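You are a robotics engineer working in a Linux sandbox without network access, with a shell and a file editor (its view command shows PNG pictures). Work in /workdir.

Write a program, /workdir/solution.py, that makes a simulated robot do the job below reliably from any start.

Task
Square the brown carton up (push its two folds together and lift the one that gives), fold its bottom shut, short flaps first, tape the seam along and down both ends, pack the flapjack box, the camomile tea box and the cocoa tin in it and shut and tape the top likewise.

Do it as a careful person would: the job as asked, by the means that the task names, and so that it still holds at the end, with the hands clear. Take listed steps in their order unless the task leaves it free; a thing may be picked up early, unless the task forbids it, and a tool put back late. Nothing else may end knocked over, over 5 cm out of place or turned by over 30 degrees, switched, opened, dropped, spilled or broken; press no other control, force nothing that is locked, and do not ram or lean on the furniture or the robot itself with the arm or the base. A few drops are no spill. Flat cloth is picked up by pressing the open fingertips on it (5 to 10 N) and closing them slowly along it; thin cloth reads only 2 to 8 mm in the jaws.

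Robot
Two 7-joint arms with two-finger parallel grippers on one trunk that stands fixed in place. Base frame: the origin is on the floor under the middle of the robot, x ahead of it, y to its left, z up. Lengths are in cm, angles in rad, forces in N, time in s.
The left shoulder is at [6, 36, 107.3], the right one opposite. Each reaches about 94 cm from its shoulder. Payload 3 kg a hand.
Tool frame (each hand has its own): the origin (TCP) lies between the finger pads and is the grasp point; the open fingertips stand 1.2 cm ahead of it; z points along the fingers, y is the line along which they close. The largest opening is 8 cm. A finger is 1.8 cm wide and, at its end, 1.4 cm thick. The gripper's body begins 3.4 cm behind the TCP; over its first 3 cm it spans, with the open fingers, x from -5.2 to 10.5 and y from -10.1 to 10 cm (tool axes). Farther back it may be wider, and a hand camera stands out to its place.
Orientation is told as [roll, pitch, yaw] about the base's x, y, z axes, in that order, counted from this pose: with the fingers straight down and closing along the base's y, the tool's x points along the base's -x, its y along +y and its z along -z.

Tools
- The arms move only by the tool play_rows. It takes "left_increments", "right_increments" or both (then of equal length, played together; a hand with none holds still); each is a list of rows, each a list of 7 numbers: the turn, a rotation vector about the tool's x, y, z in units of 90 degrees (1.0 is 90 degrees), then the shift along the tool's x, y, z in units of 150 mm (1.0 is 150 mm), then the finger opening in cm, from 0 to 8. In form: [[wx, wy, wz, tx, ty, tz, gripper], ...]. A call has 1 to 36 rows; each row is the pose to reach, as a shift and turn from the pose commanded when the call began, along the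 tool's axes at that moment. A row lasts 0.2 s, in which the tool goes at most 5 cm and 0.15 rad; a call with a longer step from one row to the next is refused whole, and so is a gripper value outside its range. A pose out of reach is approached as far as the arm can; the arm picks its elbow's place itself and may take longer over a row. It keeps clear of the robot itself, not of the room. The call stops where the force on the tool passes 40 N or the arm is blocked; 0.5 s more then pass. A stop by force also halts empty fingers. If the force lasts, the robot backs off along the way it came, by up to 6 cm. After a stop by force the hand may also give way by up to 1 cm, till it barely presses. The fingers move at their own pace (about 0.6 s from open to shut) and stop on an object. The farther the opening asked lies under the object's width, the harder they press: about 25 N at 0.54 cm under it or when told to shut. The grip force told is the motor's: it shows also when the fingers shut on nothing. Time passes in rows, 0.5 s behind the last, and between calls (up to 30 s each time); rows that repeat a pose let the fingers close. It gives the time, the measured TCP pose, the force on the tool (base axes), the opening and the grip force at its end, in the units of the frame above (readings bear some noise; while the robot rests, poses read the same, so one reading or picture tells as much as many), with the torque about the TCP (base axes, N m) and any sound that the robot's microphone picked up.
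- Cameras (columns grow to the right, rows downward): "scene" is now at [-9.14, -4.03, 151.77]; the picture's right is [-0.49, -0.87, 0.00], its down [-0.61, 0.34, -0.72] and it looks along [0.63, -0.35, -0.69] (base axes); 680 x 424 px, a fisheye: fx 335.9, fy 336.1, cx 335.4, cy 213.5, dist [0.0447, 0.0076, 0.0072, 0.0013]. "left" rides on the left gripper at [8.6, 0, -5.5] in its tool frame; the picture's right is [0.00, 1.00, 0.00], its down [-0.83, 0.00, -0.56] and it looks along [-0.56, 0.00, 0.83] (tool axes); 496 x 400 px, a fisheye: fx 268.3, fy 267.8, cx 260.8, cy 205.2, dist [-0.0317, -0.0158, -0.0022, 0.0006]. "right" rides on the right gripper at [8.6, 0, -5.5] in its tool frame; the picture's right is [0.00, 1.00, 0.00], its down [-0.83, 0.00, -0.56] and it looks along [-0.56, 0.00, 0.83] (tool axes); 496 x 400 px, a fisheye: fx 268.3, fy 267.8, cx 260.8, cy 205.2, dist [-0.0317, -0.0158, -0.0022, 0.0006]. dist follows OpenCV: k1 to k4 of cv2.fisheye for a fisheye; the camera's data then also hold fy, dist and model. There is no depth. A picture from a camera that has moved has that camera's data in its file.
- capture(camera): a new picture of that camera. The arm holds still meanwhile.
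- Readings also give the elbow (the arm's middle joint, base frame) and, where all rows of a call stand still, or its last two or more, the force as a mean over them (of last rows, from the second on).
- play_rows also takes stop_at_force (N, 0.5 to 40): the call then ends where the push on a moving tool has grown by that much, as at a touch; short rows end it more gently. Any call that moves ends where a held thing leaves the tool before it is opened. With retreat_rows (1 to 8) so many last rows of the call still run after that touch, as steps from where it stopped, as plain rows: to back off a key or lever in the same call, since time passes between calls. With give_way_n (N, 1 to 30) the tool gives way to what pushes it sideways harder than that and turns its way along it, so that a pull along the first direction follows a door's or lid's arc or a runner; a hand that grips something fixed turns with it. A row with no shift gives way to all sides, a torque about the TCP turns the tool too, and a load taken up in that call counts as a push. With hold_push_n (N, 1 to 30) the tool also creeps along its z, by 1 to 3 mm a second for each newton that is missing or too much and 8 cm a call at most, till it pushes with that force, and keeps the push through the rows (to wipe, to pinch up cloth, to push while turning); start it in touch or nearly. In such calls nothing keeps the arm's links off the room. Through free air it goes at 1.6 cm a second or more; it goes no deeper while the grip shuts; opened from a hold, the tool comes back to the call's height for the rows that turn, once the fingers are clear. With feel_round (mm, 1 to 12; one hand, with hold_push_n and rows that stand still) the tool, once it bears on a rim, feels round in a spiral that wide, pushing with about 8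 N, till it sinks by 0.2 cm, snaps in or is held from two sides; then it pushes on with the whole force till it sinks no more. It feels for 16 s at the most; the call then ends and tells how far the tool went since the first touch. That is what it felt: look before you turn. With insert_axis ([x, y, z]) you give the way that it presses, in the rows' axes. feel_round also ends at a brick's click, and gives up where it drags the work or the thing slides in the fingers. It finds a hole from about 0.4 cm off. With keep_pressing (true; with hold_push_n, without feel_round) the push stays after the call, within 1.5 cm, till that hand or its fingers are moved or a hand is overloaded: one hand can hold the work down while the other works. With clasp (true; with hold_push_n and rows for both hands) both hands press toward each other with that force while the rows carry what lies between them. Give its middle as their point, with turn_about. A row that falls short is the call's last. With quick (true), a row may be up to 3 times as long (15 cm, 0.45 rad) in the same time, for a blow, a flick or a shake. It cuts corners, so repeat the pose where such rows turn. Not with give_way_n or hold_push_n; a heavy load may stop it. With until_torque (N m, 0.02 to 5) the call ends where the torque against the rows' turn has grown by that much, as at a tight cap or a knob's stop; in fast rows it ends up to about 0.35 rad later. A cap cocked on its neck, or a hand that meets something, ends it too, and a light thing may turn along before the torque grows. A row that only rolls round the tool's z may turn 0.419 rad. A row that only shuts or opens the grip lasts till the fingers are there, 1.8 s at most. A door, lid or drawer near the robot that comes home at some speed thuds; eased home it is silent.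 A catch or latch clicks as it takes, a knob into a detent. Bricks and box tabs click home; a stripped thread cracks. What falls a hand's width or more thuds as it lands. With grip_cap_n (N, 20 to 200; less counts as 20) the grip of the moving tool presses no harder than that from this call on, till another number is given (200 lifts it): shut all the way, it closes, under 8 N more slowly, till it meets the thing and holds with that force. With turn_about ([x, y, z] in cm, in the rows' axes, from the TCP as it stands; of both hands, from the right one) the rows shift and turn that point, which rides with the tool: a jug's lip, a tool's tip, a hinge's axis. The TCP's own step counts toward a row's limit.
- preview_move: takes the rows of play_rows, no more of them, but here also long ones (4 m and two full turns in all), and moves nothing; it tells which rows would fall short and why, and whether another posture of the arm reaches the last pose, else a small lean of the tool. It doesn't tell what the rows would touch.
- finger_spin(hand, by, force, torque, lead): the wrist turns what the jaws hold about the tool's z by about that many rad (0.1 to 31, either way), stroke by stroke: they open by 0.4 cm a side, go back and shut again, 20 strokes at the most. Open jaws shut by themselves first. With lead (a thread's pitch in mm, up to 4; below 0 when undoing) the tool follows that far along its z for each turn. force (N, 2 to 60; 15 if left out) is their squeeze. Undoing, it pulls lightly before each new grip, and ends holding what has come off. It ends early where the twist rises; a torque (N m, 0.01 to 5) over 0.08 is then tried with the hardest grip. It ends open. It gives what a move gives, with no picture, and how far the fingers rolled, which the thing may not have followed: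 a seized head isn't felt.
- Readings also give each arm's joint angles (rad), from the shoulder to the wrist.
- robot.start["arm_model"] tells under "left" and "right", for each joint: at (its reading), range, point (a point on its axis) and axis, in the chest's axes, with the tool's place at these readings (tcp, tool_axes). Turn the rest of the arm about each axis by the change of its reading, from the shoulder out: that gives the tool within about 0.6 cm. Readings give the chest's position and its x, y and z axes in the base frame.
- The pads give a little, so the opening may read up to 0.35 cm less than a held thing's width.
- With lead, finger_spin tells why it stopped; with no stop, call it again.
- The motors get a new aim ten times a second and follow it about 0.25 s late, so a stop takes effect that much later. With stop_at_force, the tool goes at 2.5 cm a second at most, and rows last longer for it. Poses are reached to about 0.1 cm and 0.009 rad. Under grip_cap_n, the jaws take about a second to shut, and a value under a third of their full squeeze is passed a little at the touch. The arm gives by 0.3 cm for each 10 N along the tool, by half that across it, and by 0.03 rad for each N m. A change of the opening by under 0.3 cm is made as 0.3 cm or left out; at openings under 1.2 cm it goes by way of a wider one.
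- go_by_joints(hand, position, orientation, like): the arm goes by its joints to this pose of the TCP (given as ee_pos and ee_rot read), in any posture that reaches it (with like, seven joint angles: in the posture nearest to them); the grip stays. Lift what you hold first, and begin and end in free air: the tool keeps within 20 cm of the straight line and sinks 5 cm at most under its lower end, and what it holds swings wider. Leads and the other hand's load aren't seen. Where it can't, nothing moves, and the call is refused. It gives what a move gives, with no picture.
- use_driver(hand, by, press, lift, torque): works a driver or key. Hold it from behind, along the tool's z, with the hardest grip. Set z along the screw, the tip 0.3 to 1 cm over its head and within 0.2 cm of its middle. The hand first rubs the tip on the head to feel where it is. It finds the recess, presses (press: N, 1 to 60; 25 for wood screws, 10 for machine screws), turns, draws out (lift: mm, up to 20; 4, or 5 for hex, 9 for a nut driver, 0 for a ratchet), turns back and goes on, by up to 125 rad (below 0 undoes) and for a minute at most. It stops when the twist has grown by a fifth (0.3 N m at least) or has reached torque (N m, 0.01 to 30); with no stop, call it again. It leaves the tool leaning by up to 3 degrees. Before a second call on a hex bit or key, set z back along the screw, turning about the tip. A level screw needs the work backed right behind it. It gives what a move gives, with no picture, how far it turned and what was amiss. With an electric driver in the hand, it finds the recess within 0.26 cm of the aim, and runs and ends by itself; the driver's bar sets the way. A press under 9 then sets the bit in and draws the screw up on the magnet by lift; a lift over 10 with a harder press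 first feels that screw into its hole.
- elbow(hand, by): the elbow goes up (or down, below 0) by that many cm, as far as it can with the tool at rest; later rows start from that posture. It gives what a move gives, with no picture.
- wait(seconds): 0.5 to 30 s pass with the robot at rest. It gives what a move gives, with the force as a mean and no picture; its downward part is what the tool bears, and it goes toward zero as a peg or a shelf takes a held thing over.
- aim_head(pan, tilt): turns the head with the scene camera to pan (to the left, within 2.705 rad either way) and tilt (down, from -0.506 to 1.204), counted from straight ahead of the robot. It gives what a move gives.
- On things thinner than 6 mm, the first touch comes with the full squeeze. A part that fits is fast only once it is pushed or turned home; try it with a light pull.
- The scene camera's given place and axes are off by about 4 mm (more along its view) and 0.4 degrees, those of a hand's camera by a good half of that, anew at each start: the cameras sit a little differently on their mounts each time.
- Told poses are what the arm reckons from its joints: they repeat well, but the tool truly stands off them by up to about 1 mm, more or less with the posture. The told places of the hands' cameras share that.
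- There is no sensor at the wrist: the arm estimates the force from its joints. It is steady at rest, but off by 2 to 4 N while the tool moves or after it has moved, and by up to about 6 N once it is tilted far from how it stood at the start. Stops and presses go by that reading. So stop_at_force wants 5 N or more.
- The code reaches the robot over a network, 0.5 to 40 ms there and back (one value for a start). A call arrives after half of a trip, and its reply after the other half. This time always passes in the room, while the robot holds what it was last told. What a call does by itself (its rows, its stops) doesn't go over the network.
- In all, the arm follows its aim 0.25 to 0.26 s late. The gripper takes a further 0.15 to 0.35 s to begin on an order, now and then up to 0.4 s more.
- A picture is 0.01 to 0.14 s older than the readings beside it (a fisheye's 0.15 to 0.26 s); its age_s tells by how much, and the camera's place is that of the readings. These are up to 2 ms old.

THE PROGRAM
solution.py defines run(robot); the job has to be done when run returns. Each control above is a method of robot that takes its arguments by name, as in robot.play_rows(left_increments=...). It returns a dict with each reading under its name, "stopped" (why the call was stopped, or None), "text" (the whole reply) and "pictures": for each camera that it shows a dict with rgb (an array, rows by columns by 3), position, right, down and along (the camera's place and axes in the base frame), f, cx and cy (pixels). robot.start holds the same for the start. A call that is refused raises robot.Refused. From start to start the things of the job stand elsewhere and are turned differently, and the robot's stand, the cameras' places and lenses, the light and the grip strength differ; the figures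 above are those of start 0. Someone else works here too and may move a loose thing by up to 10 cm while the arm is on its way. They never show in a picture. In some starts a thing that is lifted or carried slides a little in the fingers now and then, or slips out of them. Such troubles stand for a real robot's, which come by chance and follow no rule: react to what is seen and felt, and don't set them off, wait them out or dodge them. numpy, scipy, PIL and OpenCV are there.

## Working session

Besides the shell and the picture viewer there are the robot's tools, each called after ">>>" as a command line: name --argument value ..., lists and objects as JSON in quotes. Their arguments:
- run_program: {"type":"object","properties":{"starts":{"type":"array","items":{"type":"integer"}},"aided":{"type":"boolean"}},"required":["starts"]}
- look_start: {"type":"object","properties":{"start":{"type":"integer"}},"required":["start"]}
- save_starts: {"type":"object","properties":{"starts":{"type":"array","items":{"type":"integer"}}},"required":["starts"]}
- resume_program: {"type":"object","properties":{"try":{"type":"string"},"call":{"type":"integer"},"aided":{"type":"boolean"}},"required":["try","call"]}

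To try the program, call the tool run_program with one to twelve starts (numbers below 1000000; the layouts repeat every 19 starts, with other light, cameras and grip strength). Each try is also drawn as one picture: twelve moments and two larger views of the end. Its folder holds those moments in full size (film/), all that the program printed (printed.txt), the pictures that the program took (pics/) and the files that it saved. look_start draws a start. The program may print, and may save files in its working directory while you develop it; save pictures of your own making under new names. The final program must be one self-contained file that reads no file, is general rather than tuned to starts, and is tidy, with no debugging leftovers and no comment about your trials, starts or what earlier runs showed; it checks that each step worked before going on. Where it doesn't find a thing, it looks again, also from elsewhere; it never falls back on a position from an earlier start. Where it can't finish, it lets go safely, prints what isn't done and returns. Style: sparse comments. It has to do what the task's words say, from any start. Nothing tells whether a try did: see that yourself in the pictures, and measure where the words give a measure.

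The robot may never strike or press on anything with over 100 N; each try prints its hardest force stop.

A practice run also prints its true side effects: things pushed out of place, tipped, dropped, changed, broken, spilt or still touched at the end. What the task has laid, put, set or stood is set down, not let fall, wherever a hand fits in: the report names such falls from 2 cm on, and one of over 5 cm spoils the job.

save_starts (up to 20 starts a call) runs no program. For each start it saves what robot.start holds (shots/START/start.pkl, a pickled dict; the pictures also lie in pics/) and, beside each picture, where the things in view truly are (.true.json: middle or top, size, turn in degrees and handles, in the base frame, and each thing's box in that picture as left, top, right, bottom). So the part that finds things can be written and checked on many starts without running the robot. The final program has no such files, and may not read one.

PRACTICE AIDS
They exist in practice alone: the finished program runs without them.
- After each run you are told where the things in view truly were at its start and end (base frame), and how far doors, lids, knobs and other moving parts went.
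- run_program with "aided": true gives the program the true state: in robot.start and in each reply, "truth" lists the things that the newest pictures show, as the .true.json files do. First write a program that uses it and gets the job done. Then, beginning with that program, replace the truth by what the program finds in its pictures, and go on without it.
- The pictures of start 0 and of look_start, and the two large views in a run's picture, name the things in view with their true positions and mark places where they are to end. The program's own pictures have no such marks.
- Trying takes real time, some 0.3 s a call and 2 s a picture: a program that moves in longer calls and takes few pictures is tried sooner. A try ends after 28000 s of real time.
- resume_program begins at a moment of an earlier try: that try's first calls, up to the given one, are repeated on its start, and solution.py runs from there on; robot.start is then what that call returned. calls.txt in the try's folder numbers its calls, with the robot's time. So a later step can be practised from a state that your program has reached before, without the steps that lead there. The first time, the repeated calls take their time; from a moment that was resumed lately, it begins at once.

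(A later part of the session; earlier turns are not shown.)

```bash
cd /workdir; cat dev/h.py; for f in e4 e5 e6 e7; do echo "#### $f"; cat dev/$f.py; done
```

```text
def tool(out, tilt, cam_out=False):
    t=np.radians(tilt)
    return frame(-Z*np.cos(t)-out*np.sin(t), out if cam_out else -out)
def edge(R, out):
    s = -np.sign(R[:,0]@out)
    return R@V(0.9*s,0,1.2)
def cs(d): return np.cos(np.radians(d)), np.sin(np.radians(d))
def carry(A,p,yaw,tilt,q,yaw2):
    R=down(yaw)@rot(Y,-tilt); R2=down(yaw2)@rot(Y,-tilt)
    A.via('left',[(V(p[0],p[1],92),R,8.0),(p,)],step=3); A.grip('left',0.0)
    A.via('left',[(p+Z*10,),(V(q[0],q[1],p[2]+10),R2),(V(q[0],q[1],p[2]+0.1),)],step=3); A.grip('left',8.0)
    A.move('left',V(q[0],q[1],92))
def square(A,c,a):
    tl, zl, tr, zr = (9,74.38,15,74.87)
    RL, RR = tool(-a, tl), tool(a, tr)
    pl = c-11.3*a+Z*(zl-74)-edge(RL,-a); pr = c+26.3*a+Z*(zr-74)-edge(RR,a)
    A.both([(pl+Z*10, RL, 4.0)], [(pr+Z*10, RR, 4.0)])
    A.both([(pl+Z*1,)], [(pr+Z*1,)], step=2)
    A.both([(pl,)], [(pr,)], step=0.5)
    A.both([(pl+a*1.4,)], [(pr-a*1.4,)], step=0.3)
    hinge = c+11*a+Z*0.35
    def pose(th, pre, tL, zL, xL, tR, r, o):
        t=np.radians(th); RL=tool(-a,tL); RR=tool(a,tR)
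        return (c-11*a+a*(pre+xL)+Z*zL-edge(RL,-a), RL), (hinge+r*(a*np.cos(t)+Z*np.sin(t))+a*(o-pre)-edge(RR,a), RR)
    for p in [(6,1.1,9,.38,0,15,15,0),(13,1.0,9,.38,0,15,15,0),(20,0.9,9,.38,0,15,15,0),(30,0.7,15,.55,0,15,15,0),(45,0.5,28,.95,0.2,15,14.8,0.2),(60,0.3,40,1.3,0.3,15,14.6,0.3),(75,0.2,47,1.5,0.0,20,14.4,0.35),(85,0.1,56,2.4,0.0,20,14.2,0.35),(92,0.1,61,2.9,-0.3,20,14.1,0.35)]:
        w=pose(*p); A.both([w[0]],[w[1]],step=1.0,turn=0.06)
def carton(A,tag=''):
    t=state(A,tag)['brown carton']; return V(*t['centre'][:2],74), rot(Z,t['yaw'])@X
def pose_of(A,tag=''):
    T=state(A,tag); print('   ',{k:(t['centre'],t.get('axis')) for k,t in T.items() if 'wall' in k or k=='brown carton'})
    return T
def press_pose(M,d,half,zh,phi,R,dz,back=0,side=0):
    co,si=cs(phi); r=7.45-back
    tip=M+d*(half-r*si+0.35*co*(0.5 if phi<10 else 1))+Z*(zh-74+r*co+0.35*si-dz)+side
    low=max((-(R@V(x,0,1.2))[2],x) for x in (-0.9,0.9))[1]
    return tip-R@V(low,0,1.2),R
def standing(A,tag=''):
    T=state(A,tag)
    W={k:V(*T[k]['centre'][:2],74) for k in ('left wall','right wall','back wall','brown carton') if k in T}
    f=T['brown carton']; a=rot(Z,f['yaw'])@X
    if 'back wall' in W: M=(W['back wall']+W['brown carton'])/2
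    print('   M',M,'yaw',f['yaw'])
    return M,a
def face_pose(M,d,half,zh,phi,r,R,side=0,dz=0.0):
    # closed fingertips, y along d; contact r from the hinge at the finger edge that touches first
    co,si=cs(phi)
    P=M+d*(half-r*si+0.35*co)+Z*(zh-74+r*co+0.35*si-dz)+side
    P=P+d*1.4*np.clip((90-phi)/5,-1,1)
    low=max((-(R@V(x,0,1.2))[2],x) for x in (-0.9,0.9))[1]
    return P-R@V(low,0,1.2),R
def long_pose(M,d,phi,lean,dz,r=7.45,side=0,zh=92.65,half=7.5):
    # end face of the closed fingertips on a long flap's top edge; from 60 deg on its lower edge on the face
    co,si=cs(phi); R=tool(d,lean,True)
    P=M+d*(half-r*si+0.35*co)+Z*(zh-74+r*co+0.35*si-dz)+side
    x=0.9*np.clip((phi+lean-75)/15,0,1)
    return P-R@V(x,0,1.2),R
ROLLER = V(-18.2,-3.6,0)
def gun_pose(P, zdir, lean):
    R = frame(zdir, Z); R = rot(zdir, -lean) @ R
    return P - R @ ROLLER, R
def show(A, tag, cam='scene'):
    s='%s FR%s FL%s T%s w%.2f'%(tag,np.round(A.force('right'),1),np.round(A.force('left'),1),np.round(A.ori('right').T@np.array(A.last['right_torque']),2),A.width('right')); snd=[l for l in A.last['text'].split('\n') if 'sound' in l or 'hear' in l]; A.shot(cam)
    T=truth(A); t=T.get('red tape gun')
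    if t:
        Rt=A.ori('right'); p=A.pos('right')
        c=Rt.T@(V(*t['centre'])-p); h=Rt.T@(V(*t['handles'][0])-p); d=c-h
        s+=' c%s piv %.1f tw %.1f'%(np.round(c,1),np.degrees(np.arctan2(d[2],-d[0])),np.degrees(np.arctan2(d[1],-d[0])))
    s+=' '+' '.join('%s=%.0f' % (''.join(w[0] for w in k.split()), t['now']) for k, t in sorted(T.items()) if 'now' in t and ('front' in k or 'back' in k) and 'flap' in k)
    c=T.get('brown carton')
    print(s,(c['centre'],c['yaw']) if c else '',[(k,v) for k,v in T.items() if 'tape' in k and 'gun' not in k] or '', snd or '')
def gun_lift(g,yaw,th,yaw2=None):
    R=down(yaw if yaw2 is None else yaw2)@rot(Y,th)
    co,si=cs(th)
    return V(g[0],g[1],74+19.4*si+2.9*co+(0.3 if th else 0)),R
#### e4
def tool(out, tilt, cam_out=False):
    t=np.radians(tilt)
    return frame(-Z*np.cos(t)-out*np.sin(t), out if cam_out else -out)
def edge(R, out):
    s = -np.sign(R[:,0]@out)
    return R@V(0.9*s,0,1.2)
def cs(d): return np.cos(np.radians(d)), np.sin(np.radians(d))
def carry(A,p,yaw,tilt,q,yaw2):
    R=down(yaw)@rot(Y,-tilt); R2=down(yaw2)@rot(Y,-tilt)
    A.via('left',[(V(p[0],p[1],92),R,8.0),(p,)],step=3); A.grip('left',0.0)
    A.via('left',[(p+Z*10,),(V(q[0],q[1],p[2]+10),R2),(V(q[0],q[1],p[2]+0.1),)],step=3); A.grip('left',8.0)
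    A.move('left',V(q[0],q[1],92))
def square(A,c,a):
    tl, zl, tr, zr = (9,74.38,15,74.87)
    RL, RR = tool(-a, tl), tool(a, tr)
    pl = c-11.3*a+Z*(zl-74)-edge(RL,-a); pr = c+26.3*a+Z*(zr-74)-edge(RR,a)
    A.both([(pl+Z*10, RL, 4.0)], [(pr+Z*10, RR, 4.0)])
    A.both([(pl+Z*1,)], [(pr+Z*1,)], step=2)
    A.both([(pl,)], [(pr,)], step=0.5)
    A.both([(pl+a*1.4,)], [(pr-a*1.4,)], step=0.3)
    hinge = c+11*a+Z*0.35
    def pose(th, pre, tL, zL, xL, tR, r, o):
        t=np.radians(th); RL=tool(-a,tL); RR=tool(a,tR)
        return (c-11*a+a*(pre+xL)+Z*zL-edge(RL,-a), RL), (hinge+r*(a*np.cos(t)+Z*np.sin(t))+a*(o-pre)-edge(RR,a), RR)
    for p in [(6,1.1,9,.38,0,15,15,0),(13,1.0,9,.38,0,15,15,0),(20,0.9,9,.38,0,15,15,0),(30,0.7,15,.55,0,15,15,0),(45,0.5,28,.95,0.2,15,14.8,0.2),(60,0.3,40,1.3,0.3,15,14.6,0.3),(75,0.2,47,1.5,0.0,20,14.4,0.35),(85,0.1,56,2.4,0.0,20,14.2,0.35),(92,0.1,61,2.9,-0.3,20,14.1,0.35)]:
        w=pose(*p); A.both([w[0]],[w[1]],step=1.0,turn=0.06)
def carton(A,tag=''):
    t=state(A,tag)['brown carton']; return V(*t['centre'][:2],74), rot(Z,t['yaw'])@X
def run(robot):
    A = Arms(robot)
    robot.aim_head(pan=-0.15, tilt=0.72)
    carry(A,V(60.6,16.3,78),0,0,(56,37),0)
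    carry(A,V(71.8,6.3,77),-28,0,(71,37),0)
    carry(A,V(86.4,13.5,77.5)-rot(Z,28)@X*1.5,28,25,(85,37),0)
    c = V(66.6,-15.1,74); a = rot(Z,-87)@X
    m = c+7.5*a
    A.both([(V(55,25,105),down(0))], [(m+Z*10, down(3), 8.0)])
    A.move('right', m+Z*3)
    A.move('right', m+Z*2.15, step=0.3)
    A.move('right', V(66,-17.5,76.15), down(0), step=1.5)
    A.move('right', V(60,-45,100))
    c,a=carton(A,'flat'); b=np.cross(Z,a)
    square(A,c,a)
    A.move('left', A.p['left']-a*3+Z*5); c,a=carton(A,'left off'); b=np.cross(Z,a)
    yaw=np.degrees(np.arctan2(b[1],b[0]))
    p=c-7*a+Z*(15.35+1.2)
    A.via('left',[(c-20*a+Z*22,),(p+Z*4-a*5,down(yaw),6.0),(p+Z*1,)]); 
    A.move('left',p-Z*0.6,step=0.4); state(A,'pressed')
    A.move('right',A.p['right']+Z*3+a*3,step=1); state(A,'right off')
    h = c+10.65*a-5.2*b+Z*8
    def fp(phi, r, yaw):
        co,si=cs(phi); d = -b*co-a*si; n = a*co-b*si
        z = -a*cs(yaw)[0]+b*cs(yaw)[1]
        return h+d*r+n*(0.35+1.4*abs(np.sin(np.radians(phi-yaw))))-z*1.2, frame(z, Z), 0.0
    p,R,g = fp(-15,5.5,0)
    A.via('right',[(c+25*a+Z*22,),(p+Z*12+a*4, R, 0.0),(p,)]); state(A,'ready')
    for phi,r,yaw in [(10,5.5,0),(30,5.5,5),(50,5.5,10),(70,5,18),(90,4.5,25),(100,4,33),(108,3.8,40)]:
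        A.move('right', *fp(phi,r,yaw), step=1.0); state(A,phi)
    A.move('left',A.p['left']+Z*3,step=0.5); state(A,'left off')
    for phi,r,yaw in [(100,4,33),(90,4.5,25),(70,5,18),(50,5.5,10),(20,5.5,5)]:
        A.move('right', *fp(phi,r,yaw), step=1.0); state(A,phi)
#### e5
def run(robot):
    A = Arms(robot)
    A.move('left',V(55,25,108),down(0),8.0)
    c,a=carton(A); b=np.cross(Z,a)
    C0=np.column_stack([a,b,Z]); m0=c+Z*7.7
    loc=V(8.8,-11.5,7.85); Rl=frame(V(-1,1,0),V(-1,-1,0))
    p,R=m0+C0@loc,C0@Rl
    A.via('right',[(A.p['right']+a*6-b*3,),(p-R[:,2]*6,R,3.0)])
    A.move('right',p,step=1); A.say('in'); A.grip('right',0.0); A.say('pinched'); state(A)
    C1=np.column_stack([-Y,-Z,X]); m1=V(66,-10,87.05)
    rv=Rot.from_matrix(C1@C0.T).as_rotvec()
    ways=[(p+Z*4,)]
    for t in np.linspace(0,1,7)[1:]:
        C=Rot.from_rotvec(rv*t).as_matrix()@C0; m=m0+(m1-m0)*t+Z*(3+6*np.sin(np.pi*t))
        ways.append((m+C@loc,C@Rl))
    A.via('right',ways,step=2,turn=0.08); A.say('hang'); pose_of(A)
    A.move('right',m1+C1@loc,step=0.5); A.say('down'); pose_of(A)
    A.grip('right',3.0); pose_of(A,'open')
    A.move('right',A.p['right']-A.R['right'][:,2]*6)
    A.move('right',V(55,-40,112),down(0)); pose_of(A,'clear')
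#### e6
def run(robot):
    A = Arms(robot)
    M0=V(66.15,-10.3,74); M=V(62,-3,74)
    p=V(58.5,-9.8,98.9)
    A.via('right',[(p+Z*6,down(-90),3.0),(p,)],step=3); A.grip('right',0.0)
    A.via('right',[(M0+(M-M0)*t+rot(Z,65*t)@(p-M0)+Z*0.3,down(-90+65*t)) for t in np.linspace(0,1,7)]+[(M+rot(Z,65)@(p-M0),)],step=2,turn=0.1)
    A.grip('right',3.0); A.via('right',[(A.p['right']+Z*6,),(V(55,-40,112),)]); M,s=standing(A,'turned')
    yaw=np.degrees(np.arctan2(s[1],s[0]))
    R=down(yaw-90)@rot(Y,10); print(R@X)
    A.via('left',[(press_pose(M,-s,11,92.3,0,R,-4)[0],R,0.0),press_pose(M,-s,11,92.3,0,R,-0.5)])
    for phi,dz,back in [(0,0.4,0),(8,0.5,0),(16,0.5,0),(25,0.4,0),(40,0.3,0),(60,0.2,0.3),(80,0.2,0.8),(92,0.2,1)]:
        A.move('left',*press_pose(M,-s,11,92.3,phi,R,dz,back),step=0.5); state(A,phi)
    for phi in (85,75,60,45,30):
        A.move('left',*press_pose(M,-s,11,92.3,phi,R,0,1),step=0.5); state(A,phi)
    A.move('left',A.p['left']+Z*6); standing(A)
#### e7
def run(robot):
    A = Arms(robot)
    M,s=standing(A); t=np.cross(Z,s); M=M-s*0.0
    yaw=np.degrees(np.arctan2(s[1],s[0]))
    R=down(yaw-90)@rot(Y,23)
    for d in (-s,s):
        f=lambda phi,r,dz=0: face_pose(M,d,11,92.3,phi,r,R,t*0.7,dz)
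        A.via('left',[(f(35,6.5)[0]+Z*4,R,0.0),f(35,6.5)])
        for phi,r,dz in [(60,6,0),(80,5,0.1),(95,4,0.2),(110,3.3,0.3),(122,3,0.4)]:
            A.move('left',*f(phi,r,dz),step=0.7); state(A,phi)
        robot.wait(seconds=3)
        for phi,r in [(100,4),(80,5),(60,6),(40,6.5)]:
            A.move('left',*f(phi,r),step=1); state(A,phi)
        A.move('left',A.p['left']+Z*4)
    standing(A); robot.wait(seconds=10); state(A,'later')
```

```bash
cd /workdir; for f in e8 e9 e10 e11; do echo "#### $f"; cat dev/$f.py; done; cat dev/kin.py; cat dev/tile.py
```

```text
#### e8
def run(robot):
    A = Arms(robot)
    M=V(61.2,-2.75,74); s=rot(Z,-30)@X; t=np.cross(Z,s)
    p=M+t*3.2+Z*(92.3+0.35+1.2-74)
    for dz in (-1,-1.8,-2.6):
        A.move('left',p+Z*dz,step=0.5); state(A,dz)
    f=lambda phi,dz,r=7.45: long_pose(M,-t,phi,25,dz,r,-s*4)
    q,Rr=f(0,-0.6)
    A.via('right',[(q-t*5+Z*6,Rr,0.0),(q,)])
    for phi,dz in ((0,0.4),(7,0.5),(14,0.55),(22,0.5),(32,0.45),(42,0.4)):
        A.move('right',*f(phi,dz),step=0.5); state(A,phi)
    A.move('left',p+Z*2,step=0.5); state(A,'left up')
    A.via('left',[(p+Z*10,),(p+Z*13+t*10,)]); state(A,'left up')
    for phi,r in ((60,7.2),(75,6.5),(90,5)):
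        A.move('right',*f(phi,0.4,r),step=1); state(A,phi)
    g=lambda phi,dz,r=7.45: long_pose(M,t,phi,25,dz,r,s*0)
    q,Rl=g(0,-0.6)
    A.via('left',[(q+t*3+Z*5,Rl,0.0),(q,)])
    for phi,dz,r in ((0,0.4,7.45),(7,0.5,7.45),(14,0.55,7.45),(25,0.5,7.45),(42,0.4,7.45),(60,0.4,7.2),(75,0.4,6.5),(90,0.4,5)):
        A.move('left',*g(phi,dz,r),step=0.7); state(A,phi)
    A.both([(A.p['left']+t*4+Z*10,)],[(A.p['right']-t*4+Z*10,)],step=1); standing(A,'free')
#### e9
def run(robot):
    A = Arms(robot)
    M,s=standing(A); t=np.cross(Z,s); yaw=np.degrees(np.arctan2(s[1],s[0]))
    gy=28; u=rot(Z,gy)@X; v=np.cross(Z,u)
    g=V(81.9,-57.9,76.9)-4.1*u-1.5*v
    A.move('right',V(62,-38,108))
    A.jump('right',V(70,-55,95),down(gy),like=[-0.25,0.7,0,1.6,0,0.9,-0.8])
    R=down(yaw)@rot(Y,-40); tip=R@V(0.9,0,1.2)
    p=M-s*7.5+Z*19-tip
    A.via('left',[(V(*A.p['left'][:2],108),),(p+Z*10,R,5.0),(p+Z*5.5,)])
    A.via('left',[(p+Z*3,None,3.5),(p+Z*1,None,2.5),(p-Z*0.1,)],step=0.5); state(A,'held')
    A.move('left',p-Z*0.7,step=0.5); state(A,'held'); M,s=standing(A); t=np.cross(Z,s)
    A.via('right',[(g+Z*8,None,6.0),(g,)],step=2); A.grip('right',0.0); show(A,'gripped')
    r=V(66,-42,76.9)
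    A.via('right',[(g+(r-g)*k,down(gy+(-100-gy)*k)) for k in (.33,.66,1)],step=2,turn=0.1); show(A,'turned')
    A.via('right',[gun_lift(r,-100,th) for th in (5,15,25,35,45,55)],step=2,turn=0.1); show(A,'raised')
    P=M+s*12.55+Z*14.5
    q,Rg=gun_pose(P+s*1.5,t,-20)
    A.via('right',[(q-t*22+Z*3,gun_pose(P,t,0)[1]),(q-t*10,Rg),(q,)],step=3,turn=0.1); show(A,'ready')
    for k in (0.5,0,-0.4,-0.8):
        A.move('right',*gun_pose(P+s*k,t,-20),step=0.3); show(A,'k%s'%k)
    for z in (1.5,3,4.5):
        A.move('right',*gun_pose(P-s*0.8+Z*z,t,-20),step=0.4); show(A,'z%s'%z)
    C=M+s*11.0+Z*18.8
    for a,l in ((30,-15),(60,-5),(90,10)):
        A.move('right',*gun_pose(C+(s*cs(a)[0]+Z*cs(a)[1])*0.9,t,l),step=0.4,turn=0.06); show(A,'a%s'%a)
    for k in (2,5,8):
        A.move('right',*gun_pose(C+Z*0.9-s*k,t,15),step=0.5,turn=0.06); show(A,'s%s'%k)
#### e10
def run(robot):
    A = Arms(robot)
    M=V(60,-4.2,74); s=rot(Z,-27)@X; t=np.cross(Z,s)
    A.g['left']=2.5
    if A.width('right')<1: return
    def G(x,z,l,step=0.5,tag=''):
        A.move('right',*gun_pose(M+s*x+Z*(19+z),t,l),step=step,turn=0.06)
        F=A.force('right'); T=A.ori('right').T@np.array(A.last['right_torque'])
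        print(x,z,l,'Fs %.1f Fz %.1f T %.2f w%.2f'%(F@s,F[2],T[2],A.width('right')),[l[7:] for l in A.last['text'].split('\n') if 'heard' in l] or '')
    for w in [(13.2,-7,-25),(11.7,-7,-25),(11.7,-4,-25),(11.7,-0.6,-25),(11.75,0.1,-25),(11.55,0.45,-25),(11,0.6,-22),(10,0.6,-15),(7,0.55,-5),(3,0.55,5)]: G(*w)
    A.via('left',[(A.p['left']+Z*1.5,),(A.p['left']+Z*6-s*3+t*6,)],step=1)
    R=tool(t,50,True); q=M+t*6.3+Z*19-R@V(0.9,0,1.2)
    A.via('left',[(q+Z*5+t*6,R,4.0),(q+Z*0.5,)]); A.move('left',q-Z*0.4,step=0.3)
    for w in [(-3,0.55,8),(-8,0.55,12),(-11,0.55,18),(-11.8,0.45,28),(-12.1,0.1,42),(-11.9,-0.7,55),(-11.75,-3,62),(-11.75,-5,62),(-11.75,-7,62),(-11.75,-7,52),(-11.75,-7,44),(-11.75,-7,36),(-14,-7,36),(-19,-7,36),(-20,2,18)]: G(*w)
    A.move('left',q+Z*3+t*4)
    A.via('right',[(A.p['right']-t*20+s*10,)],step=2)
    pl,Rl=look_pose(M+t*12+Z*24-s*22,M+Z*17-s*11,Z)
    A.move('left',pl,Rl); show(A,'look','left')
    pl2,Rl2=look_pose(M+t*16+Z*25,M+Z*17,Z)
    pl,Rl=look_pose(M+t*17+Z*20+s*21,M+Z*15+s*6,Z)
    A.via('left',[(pl2+Z*3,Rl2),(pl,Rl)]); show(A,'look','left'); A.shot('scene')
#### e11
def run(robot):
    A = Arms(robot)
    M=V(60,-4.2,74); s=rot(Z,-27)@X; t=np.cross(Z,s)
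    A.g['left']=2.5
    if A.width('right')<1: return
    def G(x,z,l,step=0.5,yaw=0):
        A.move('right',*gun_pose(M+s*x+Z*(19+z),rot(Z,yaw)@t,l),step=step,turn=0.06 if step<1 else 0.12)
        F=A.force('right'); T=A.ori('right').T@np.array(A.last['right_torque'])
        print(x,z,l,'Fs %.1f Fz %.1f T %.2f w%.2f'%(F@s,F[2],T[2],A.width('right')),[l[7:] for l in A.last['text'].split('\n') if 'heard' in l] or '')
    A.move('left',A.p['left']-Z*0.8,step=0.3)
    G(13.2,-8,-45,2)
    for w in [(11.5,-8,-45),(11.5,-6.5,-45),(11.5,-5,-45),(11.5,-3.5,-45),(11.5,-2,-45),(11.5,-0.6,-45),(11.7,0.2,-42),(11.5,0.6,-35),(11,0.75,-28),(10,0.75,-20),(7,0.6,-5),(3,0.55,5)]: G(*w)
    A.via('left',[(A.p['left']+Z*1.5,),(A.p['left']+Z*6-s*3+t*6,)],step=1)
    R=tool(t,50,True); q=M+t*6.3+Z*19-R@V(0.9,0,1.2)
    A.via('left',[(q+Z*5+t*6,R,4.0),(q+Z*0.5,)]); A.move('left',q-Z*0.5,step=0.3)
    for w in [(-8,0.55,12),(-11,0.55,18),(-11.8,0.4,32),(-12.1,0.0,50),(-11.9,-0.7,70),(-11.7,-2,80),(-11.7,-3.5,80),(-11.7,-5,80),(-11.7,-6.5,80),(-11.7,-8,80),(-11.7,-8,60),(-11.7,-8,44),(-11.7,-8,36),(-11.7,-8,28),(-14,-8,36),(-21,-7,36),(-20,2,18)]: G(*w)
    A.move('left',q+Z*3+t*4)
    A.via('right',[(A.p['right']-t*22+s*10,)],step=2)
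    A.move('left',V(55,30,108)); show(A,'end')
import pickle, sys
sys.path.insert(0,'/workdir/dev')
from lib import *
S=pickle.load(open('/workdir/shots/1/start.pkl','rb'))
M=S['arm_model']; CH=V(0,0,107.3)
def rv(a,t):
    K=np.array([[0,-a[2],a[1]],[a[2],0,-a[0]],[-a[1],a[0],0]])
    return np.eye(3)+np.sin(t)*K+(1-np.cos(t))*K@K
class Kin:
    def __init__(s,h):
        m=M[h]; s.h=h
        s.at=np.array(m['at']); s.rng=np.array(m['range']); s.pt=np.array(m['point'])+CH
        s.ax=np.array([unit(a) for a in m['axis']]); s.tcp=np.array(m['tcp'])+CH
        s.R=Rot.from_matrix(np.array(m['tool_axes']).T).as_matrix()
    def fk(s,q,full=False):
        R=np.eye(3); t=np.zeros(3); P=[];Ax=[]
        for i in range(7):
            P.append(R@s.pt[i]+t); Ax.append(R@s.ax[i])
            Ri=rv(s.ax[i],q[i]-s.at[i]); t=R@(s.pt[i]-Ri@s.pt[i])+t; R=R@Ri
        p=R@s.tcp+t; Rt=R@s.R
        return (p,Rt,np.array(P),np.array(Ax)) if full else (p,Rt)
    def ik(s,p,R,q0,pull=None,it=80,margin=0.08):
        q=np.array(q0,float); lo,hi=s.rng[:,0]+margin,s.rng[:,1]-margin
        for k in range(it):
            pp,RR,P,Ax=s.fk(q,True)
            e=np.r_[(p-pp)/30,Rot.from_matrix(R@RR.T).as_rotvec()]
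            J=np.vstack([np.cross(Ax,pp-P).T/30,Ax.T])
            Ji=J.T@np.linalg.inv(J@J.T+1e-3*np.eye(6))
            dq=Ji@e
            if k<it-10:
                u=(2*q-lo-hi)/(hi-lo); g=-0.25*u**7
                if pull is not None: g=g+0.1*(pull-q)
                dq+=(np.eye(7)-Ji@J)@g
            n=np.abs(dq).max()
            if n>0.3: dq*=0.3/n
            q=np.clip(q+dq,lo,hi)
        pp,RR=s.fk(q)
        return q,np.linalg.norm(p-pp),np.degrees(angle_between(R,RR))
    def margin(s,q): return np.minimum(q-s.rng[:,0],s.rng[:,1]-q)
    def sols(s,p,R,n=24,seed=0):
        rg=np.random.default_rng(seed); out=[]
        for i in range(n):
            q0=s.at if i==0 else rg.uniform(s.rng[:,0],s.rng[:,1])*0.7+0.3*s.rng.mean(1)
            q,e,a=s.ik(p,R,q0)
            if e<0.1 and a<0.5 and all(np.abs(q-o).max()>0.5 for o in out): out.append(q)
        return out
    def show(s,q,tag=''):
        p,R,P,_=s.fk(q,True)
        print(tag,s.h[0],'q',np.round(q,2),'m%.2f@%d'%(s.margin(q).min(),s.margin(q).argmin()+1),'elbow',np.round(P[3]),'wrist',np.round(P[4]))
K={h:Kin(h) for h in ('left','right')}
def track(h,poses,q0=None,verbose=True,names=None):
    k=K[h]
    if q0 is None:
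        S_=k.sols(*poses[0]); 
        if not S_: print(h,'no start'); return
        q0=min(S_,key=lambda q:np.abs(q-k.at)[:3].sum())
    q=q0
    for i,(p,R) in enumerate(poses):
        q,e,a=k.ik(p,R,q)
        if verbose: k.show(q,'%s %s'%(names[i] if names else i,'' if e<0.1 and a<0.5 else 'FAIL %.1f %.0f'%(e,a)))
    return q
import sys
from PIL import Image, ImageDraw
# usage: tile.py out cols scale files...
out, cols, sc = sys.argv[1], int(sys.argv[2]), float(sys.argv[3])
ims=[]
for f in sys.argv[4:]:
    crop=None
    if '@' in f:
        f,c=f.split('@'); crop=tuple(int(v) for v in c.split(','))
    im=Image.open(f).convert('RGB')
    if crop: im=im.crop(crop)
    im=im.resize((int(im.width*sc),int(im.height*sc)),Image.LANCZOS)
    ImageDraw.Draw(im).text((3,3),f.split('/')[-1],fill=(255,255,0))
    ims.append(im)
w=max(i.width for i in ims); h=max(i.height for i in ims)
M=Image.new('RGB',(w*cols,h*((len(ims)+cols-1)//cols)))
for i,im in enumerate(ims): M.paste(im,((i%cols)*w,(i//cols)*h))
M.save(out)
```

View /workdir/start0/pics/000_scene.png

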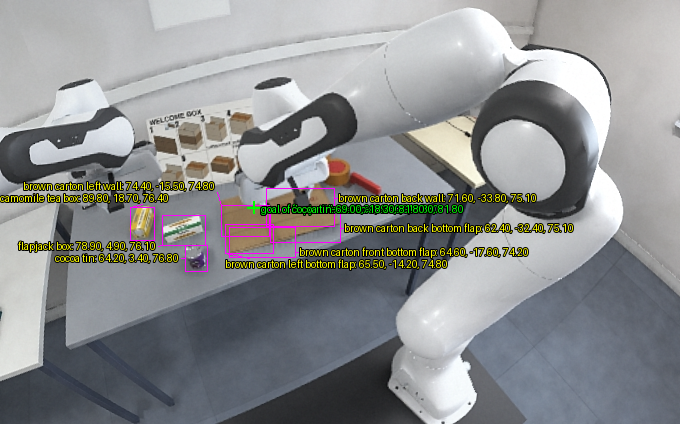

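```bash
cd /workdir; ls runs | tail -12; cat runs/034_start1/printed.txt; cat runs/036_start1/printed.txt; cat shots/0/pics/*scene*.true.json | head -c 6000; ls shots/0/pics
```

```text
025_start1
026_start1
027_start1
028_start1
029_start1
030_start1
031_start1
032_start1
033_start1
034_start1
035_start1
036_start1
13.2 -7 -25 Fs -0.8 Fz -1.7 T -0.12 w2.20 
11.7 -7 -25 Fs 4.3 Fz -0.6 T -0.59 w2.20 
11.7 -4 -25 Fs 1.2 Fz -1.6 T -0.67 w2.20 
11.7 -0.6 -25 Fs 2.8 Fz -2.3 T -0.55 w2.24 
11.75 0.1 -25 Fs 2.1 Fz -1.5 T -0.41 w2.24 
11.55 0.45 -25 Fs 3.7 Fz 0.9 T -0.32 w2.24 ['rip']
11 0.6 -22 Fs 5.2 Fz -0.7 T -0.54 w2.24 
10 0.6 -15 Fs 7.6 Fz 2.6 T -0.48 w2.32 
7 0.55 -5 Fs 4.5 Fz 3.9 T -0.84 w2.70 ['rip, rip']
3 0.55 5 Fs -3.2 Fz 6.7 T -0.01 w2.58 ['rip']
-3 0.55 8 Fs 0.1 Fz 7.9 T 0.01 w2.20 ['rip, rip']
-8 0.55 12 Fs -0.3 Fz 2.5 T 0.05 w2.20 ['rip, rip']
-11 0.55 18 Fs 0.2 Fz 4.6 T -0.05 w2.20 ['rip']
-11.8 0.45 28 Fs -1.3 Fz -2.1 T 0.39 w2.20 
-12.1 0.1 42 Fs -0.9 Fz 0.2 T 0.22 w2.20 
-11.9 -0.7 55 Fs -2.8 Fz -1.1 T 0.57 w2.28 ['rip']
-11.75 -3 62 Fs -3.7 Fz -1.8 T 0.65 w2.32 
-11.75 -5 62 Fs -2.8 Fz -2.1 T 0.59 w2.32 
-11.75 -7 62 Fs -2.0 Fz -1.9 T 0.56 w2.32 
-11.75 -7 52 Fs -1.2 Fz -2.3 T 0.38 w2.32 
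-11.75 -7 44 Fs -4.2 Fz 0.5 T 0.51 w2.32 
-11.75 -7 36 Fs -6.8 Fz 1.5 T 0.46 w2.32 
-14 -7 36 Fs -0.7 Fz 0.8 T 0.24 w2.32 
-19 -7 36 Fs 0.2 Fz -0.6 T 0.32 w2.32 ['snap']
-20 2 18 Fs -1.6 Fz 0.2 T 0.19 w2.20 
look FR[-1.4 -1.4 -1.9] FL[-0.9  3.   2.5] T[ 0.01 -0.12  0.17] w2.20 c[-4.2  1.7 -0. ] piv -0.7 tw 10.1 bbf=90 btf=2 fbf=90 ftf=1 ([57.3, -11.6, 87.1], -25.0)  
SHORT left [77.1 -2.3 95.9] [70.5 -0.6 97.8] 20 ['n: row 10 (row 10: the arm is stretched; short by 2.1 cm and 0.105 rad)']
look FR[-0.5 -0.7 -2.3] FL[0.4 0.7 0.3] T[ 0.15 -0.1   0.19] w2.20 c[-4.2  1.7 -0. ] piv -0.7 tw 10.1 bbf=90 btf=2 fbf=90 ftf=1 ([57.3, -11.6, 87.1], -25.0)  
13.2 -8 -45 Fs 0.4 Fz -0.4 T -0.16 w2.20 
11.5 -8 -45 Fs 5.6 Fz -1.8 T -0.68 w2.28 
11.5 -6.5 -45 Fs 2.7 Fz -4.0 T -0.54 w2.32 
11.5 -5 -45 Fs 2.8 Fz -3.6 T -0.40 w2.32 
11.5 -3.5 -45 Fs 3.2 Fz -2.4 T -0.62 w2.32 
11.5 -2 -45 Fs 3.4 Fz -3.6 T -0.57 w2.32 
11.5 -0.6 -45 Fs 3.5 Fz -5.5 T -0.58 w2.32 
11.7 0.2 -42 Fs 2.6 Fz -6.0 T -0.43 w2.32 
11.5 0.6 -35 Fs 2.6 Fz -2.2 T -0.35 w2.32 
11 0.75 -28 Fs 4.1 Fz 1.5 T -0.70 w2.32 ['rip']
10 0.75 -20 Fs 3.3 Fz -0.3 T -0.74 w2.39 
7 0.6 -5 Fs 6.1 Fz 0.6 T -0.92 w2.70 
3 0.55 5 Fs 1.4 Fz 6.0 T -0.35 w3.00 ['rip']
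-8 0.55 12 Fs 0.7 Fz 4.3 T -0.31 w2.51 ['rip, rip, rip, rip']
-11 0.55 18 Fs 0.2 Fz 5.2 T -0.08 w2.39 ['rip']
-11.8 0.4 32 Fs -0.7 Fz 4.4 T -0.23 w2.32 ['rip']
-12.1 0.0 50 Fs 1.4 Fz 3.0 T -0.34 w2.32 
SHORT right [ 35.3   8.4 101.9] [ 36.2   7.7 103.6] 6 ['an: row 11 (row 11: joint 5 at its end (1 is at the shoulder); short by 0.5 cm and 0.035 rad)']
-11.9 -0.7 70 Fs 0.9 Fz 3.6 T -0.55 w2.36 
-11.7 -2 80 Fs -0.3 Fz 6.8 T -0.72 w2.47 
-11.7 -3.5 80 Fs -1.5 Fz 7.3 T -0.80 w2.66 
-11.7 -5 80 Fs -1.3 Fz 7.0 T -1.01 w2.81 
-11.7 -6.5 80 Fs -2.0 Fz 9.0 T -1.27 w3.04 
-11.7 -8 80 Fs -2.1 Fz 8.9 T -1.20 w3.27 
-11.7 -8 60 Fs -2.6 Fz 9.0 T -1.41 w3.46 ['rip, rip']
-11.7 -8 44 Fs -3.0 Fz 10.6 T -1.83 w3.76 ['rip, rip']
-11.7 -8 36 Fs -2.8 Fz 14.3 T -2.41 w3.95 ['rip']
-11.7 -8 28 Fs -2.2 Fz 19.4 T -3.22 w4.26 ['rip']
-14 -8 36 Fs 0.1 Fz 5.8 T -1.28 w4.26 ['rip']
SHORT right [ 34.4   8.9 102.8] [ 36.1   8.  102.4] 1 ['an: row 12 (row 12: joint 5 at its end (1 is at the shoulder); short by 0.5 cm and 0.0 rad)']
-21 -7 36 Fs -0.7 Fz 2.3 T -0.46 w4.22 ['rip, rip']
SHORT right [ 40.2   5.9 113.4] [ 36.5   7.7 103.6] 16 ['an: row 4 (row 4: joint 5 at its end (1 is at the shoulder); short by 0.7 cm and 0.017 rad)']
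-20 2 18 Fs 0.0 Fz 1.4 T -0.46 w4.07 
SHORT right [ 35.5 -16.4 103.6] [ 35.8 -10.1 103.7] 1 ["an: row 10 (row 10: the arm would meet the robot's body; short by 0.9 cm and 0.0 rad)"]
end FR[-3.  -4.5  6.5] FL[-1.3  2.1  0.1] T[-0.36 -0.04 -0.8 ] w3.76 c[-4.1  3.7  0.8] piv 14.6 tw 36.5 bbf=90 fbf=90 ftf=-3 ([56.5, -10.3, 87.1], -27.0)  
{"time_s": 0.0, "things": [{"name": "brown carton", "centre": [73.9, -19.0, 74.2], "size": [22.0, 11.1, 0.4], "yaw": -99.0, "tilt": 0, "foot_top_z": [74.0, 74.3]}, {"name": "flapjack box", "centre": [78.9, 4.9, 76.1], "size": [13.0, 4.6, 4.2], "yaw": 88.0, "tilt": 0, "foot_top_z": [74.0, 78.2], "box": [162, 215, 205, 245]}, {"name": "brown carton inside", "top": [69.0, -18.3, 81.8], "size": [20.8, 13.8], "yaw": -99.0}, {"name": "camomile tea box", "centre": [89.8, 18.7, 76.4], "size": [11.0, 5.2, 4.8], "yaw": 162.0, "tilt": 0, "foot_top_z": [74.0, 78.8], "box": [130, 207, 154, 240]}, {"name": "cocoa tin", "centre": [64.2, 3.4, 76.8], "size": [5.4, 5.4, 5.6], "yaw": -133.0, "tilt": 0, "foot_top_z": [74.0, 79.6], "box": [185, 245, 207, 271]}, {"name": "brown carton back bottom flap", "centre": [62.4, -32.4, 75.1], "handles": [[58.9, -35.5, 75.1]], "moves": "turns", "axis": [-0.15, -0.99, 0.0], "pivot": [66.1, -33.0, 75.1], "now": 0.0, "shut_open": [90.0, 0.0], "box": [270, 209, 340, 242]}, {"name": "brown carton front bottom flap", "centre": [64.6, -17.6, 74.2], "handles": [[62.2, -13.6, 74.2]], "moves": "turns", "axis": [0.15, 0.99, 0.0], "pivot": [68.4, -18.2, 74.2], "now": 0.0, "shut_open": [90.0, 0.0], "box": [229, 227, 295, 257]}, {"name": "brown carton left bottom flap", "centre": [65.5, -14.2, 74.8], "handles": [[62.2, -16.1, 74.9]], "moves": "turns", "axis": [-0.15, -0.99, 0.03], "pivot": [69.3, -14.8, 74.8], "now": 0.0, "shut_open":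 [90.0, 0.0], "box": [225, 224, 273, 253]}, {"name": "brown carton back wall", "centre": [71.6, -33.8, 75.1], "moves": "turns", "axis": [-0.99, 0.15, 0.0], "pivot": [70.0, -44.7, 74.9], "now": 178.0, "shut_open": [90.0, 0.0], "box": [266, 188, 334, 226]}, {"name": "brown carton left wall", "centre": [74.4, -15.5, 74.8], "moves": "turns", "axis": [-0.99, 0.15, 0.0], "pivot": [73.3, -22.9, 74.9], "now": 2.0, "shut_open": [90.0, 0.0], "box": [221, 205, 269, 236]}]}000_left.json
000_left.png
000_left.true.json
000_right.json
000_right.png
000_right.true.json
000_scene.json
000_scene.png
000_scene.true.json
```

```bash
cd /workdir; ls pics | head -80; ls runs/001*/pics runs/002*/pics | head -40; ls runs/034_start1 runs/034_start1/pics | tail -20
```

```text
runs/002_start0/pics:
000_left.json
000_left.png
000_right.json
000_right.png
000_scene.json
000_scene.png
005_right.json
005_right.png
007_right.json
007_right.png
009_right.json
009_right.png
012_right.json
012_right.png
014_scene.json
014_scene.png
runs/034_start1:
calls.txt
film
film.png
pics
printed.txt
solution.py

runs/034_start1/pics:
285_scene.json
285_scene.png
321_left.json
321_left.png
323_left.json
323_left.png
324_scene.json
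324_scene.pngls: cannot access 'runs/001*/pics': No such file or directory
```

```bash
cd /workdir; python3 dev/tile.py /tmp/a.png 2 1.5 runs/002_start0/pics/005_right.png runs/002_start0/pics/007_right.png runs/002_start0/pics/009_right.png runs/002_start0/pics/012_right.png
```

```text
(no output)
```

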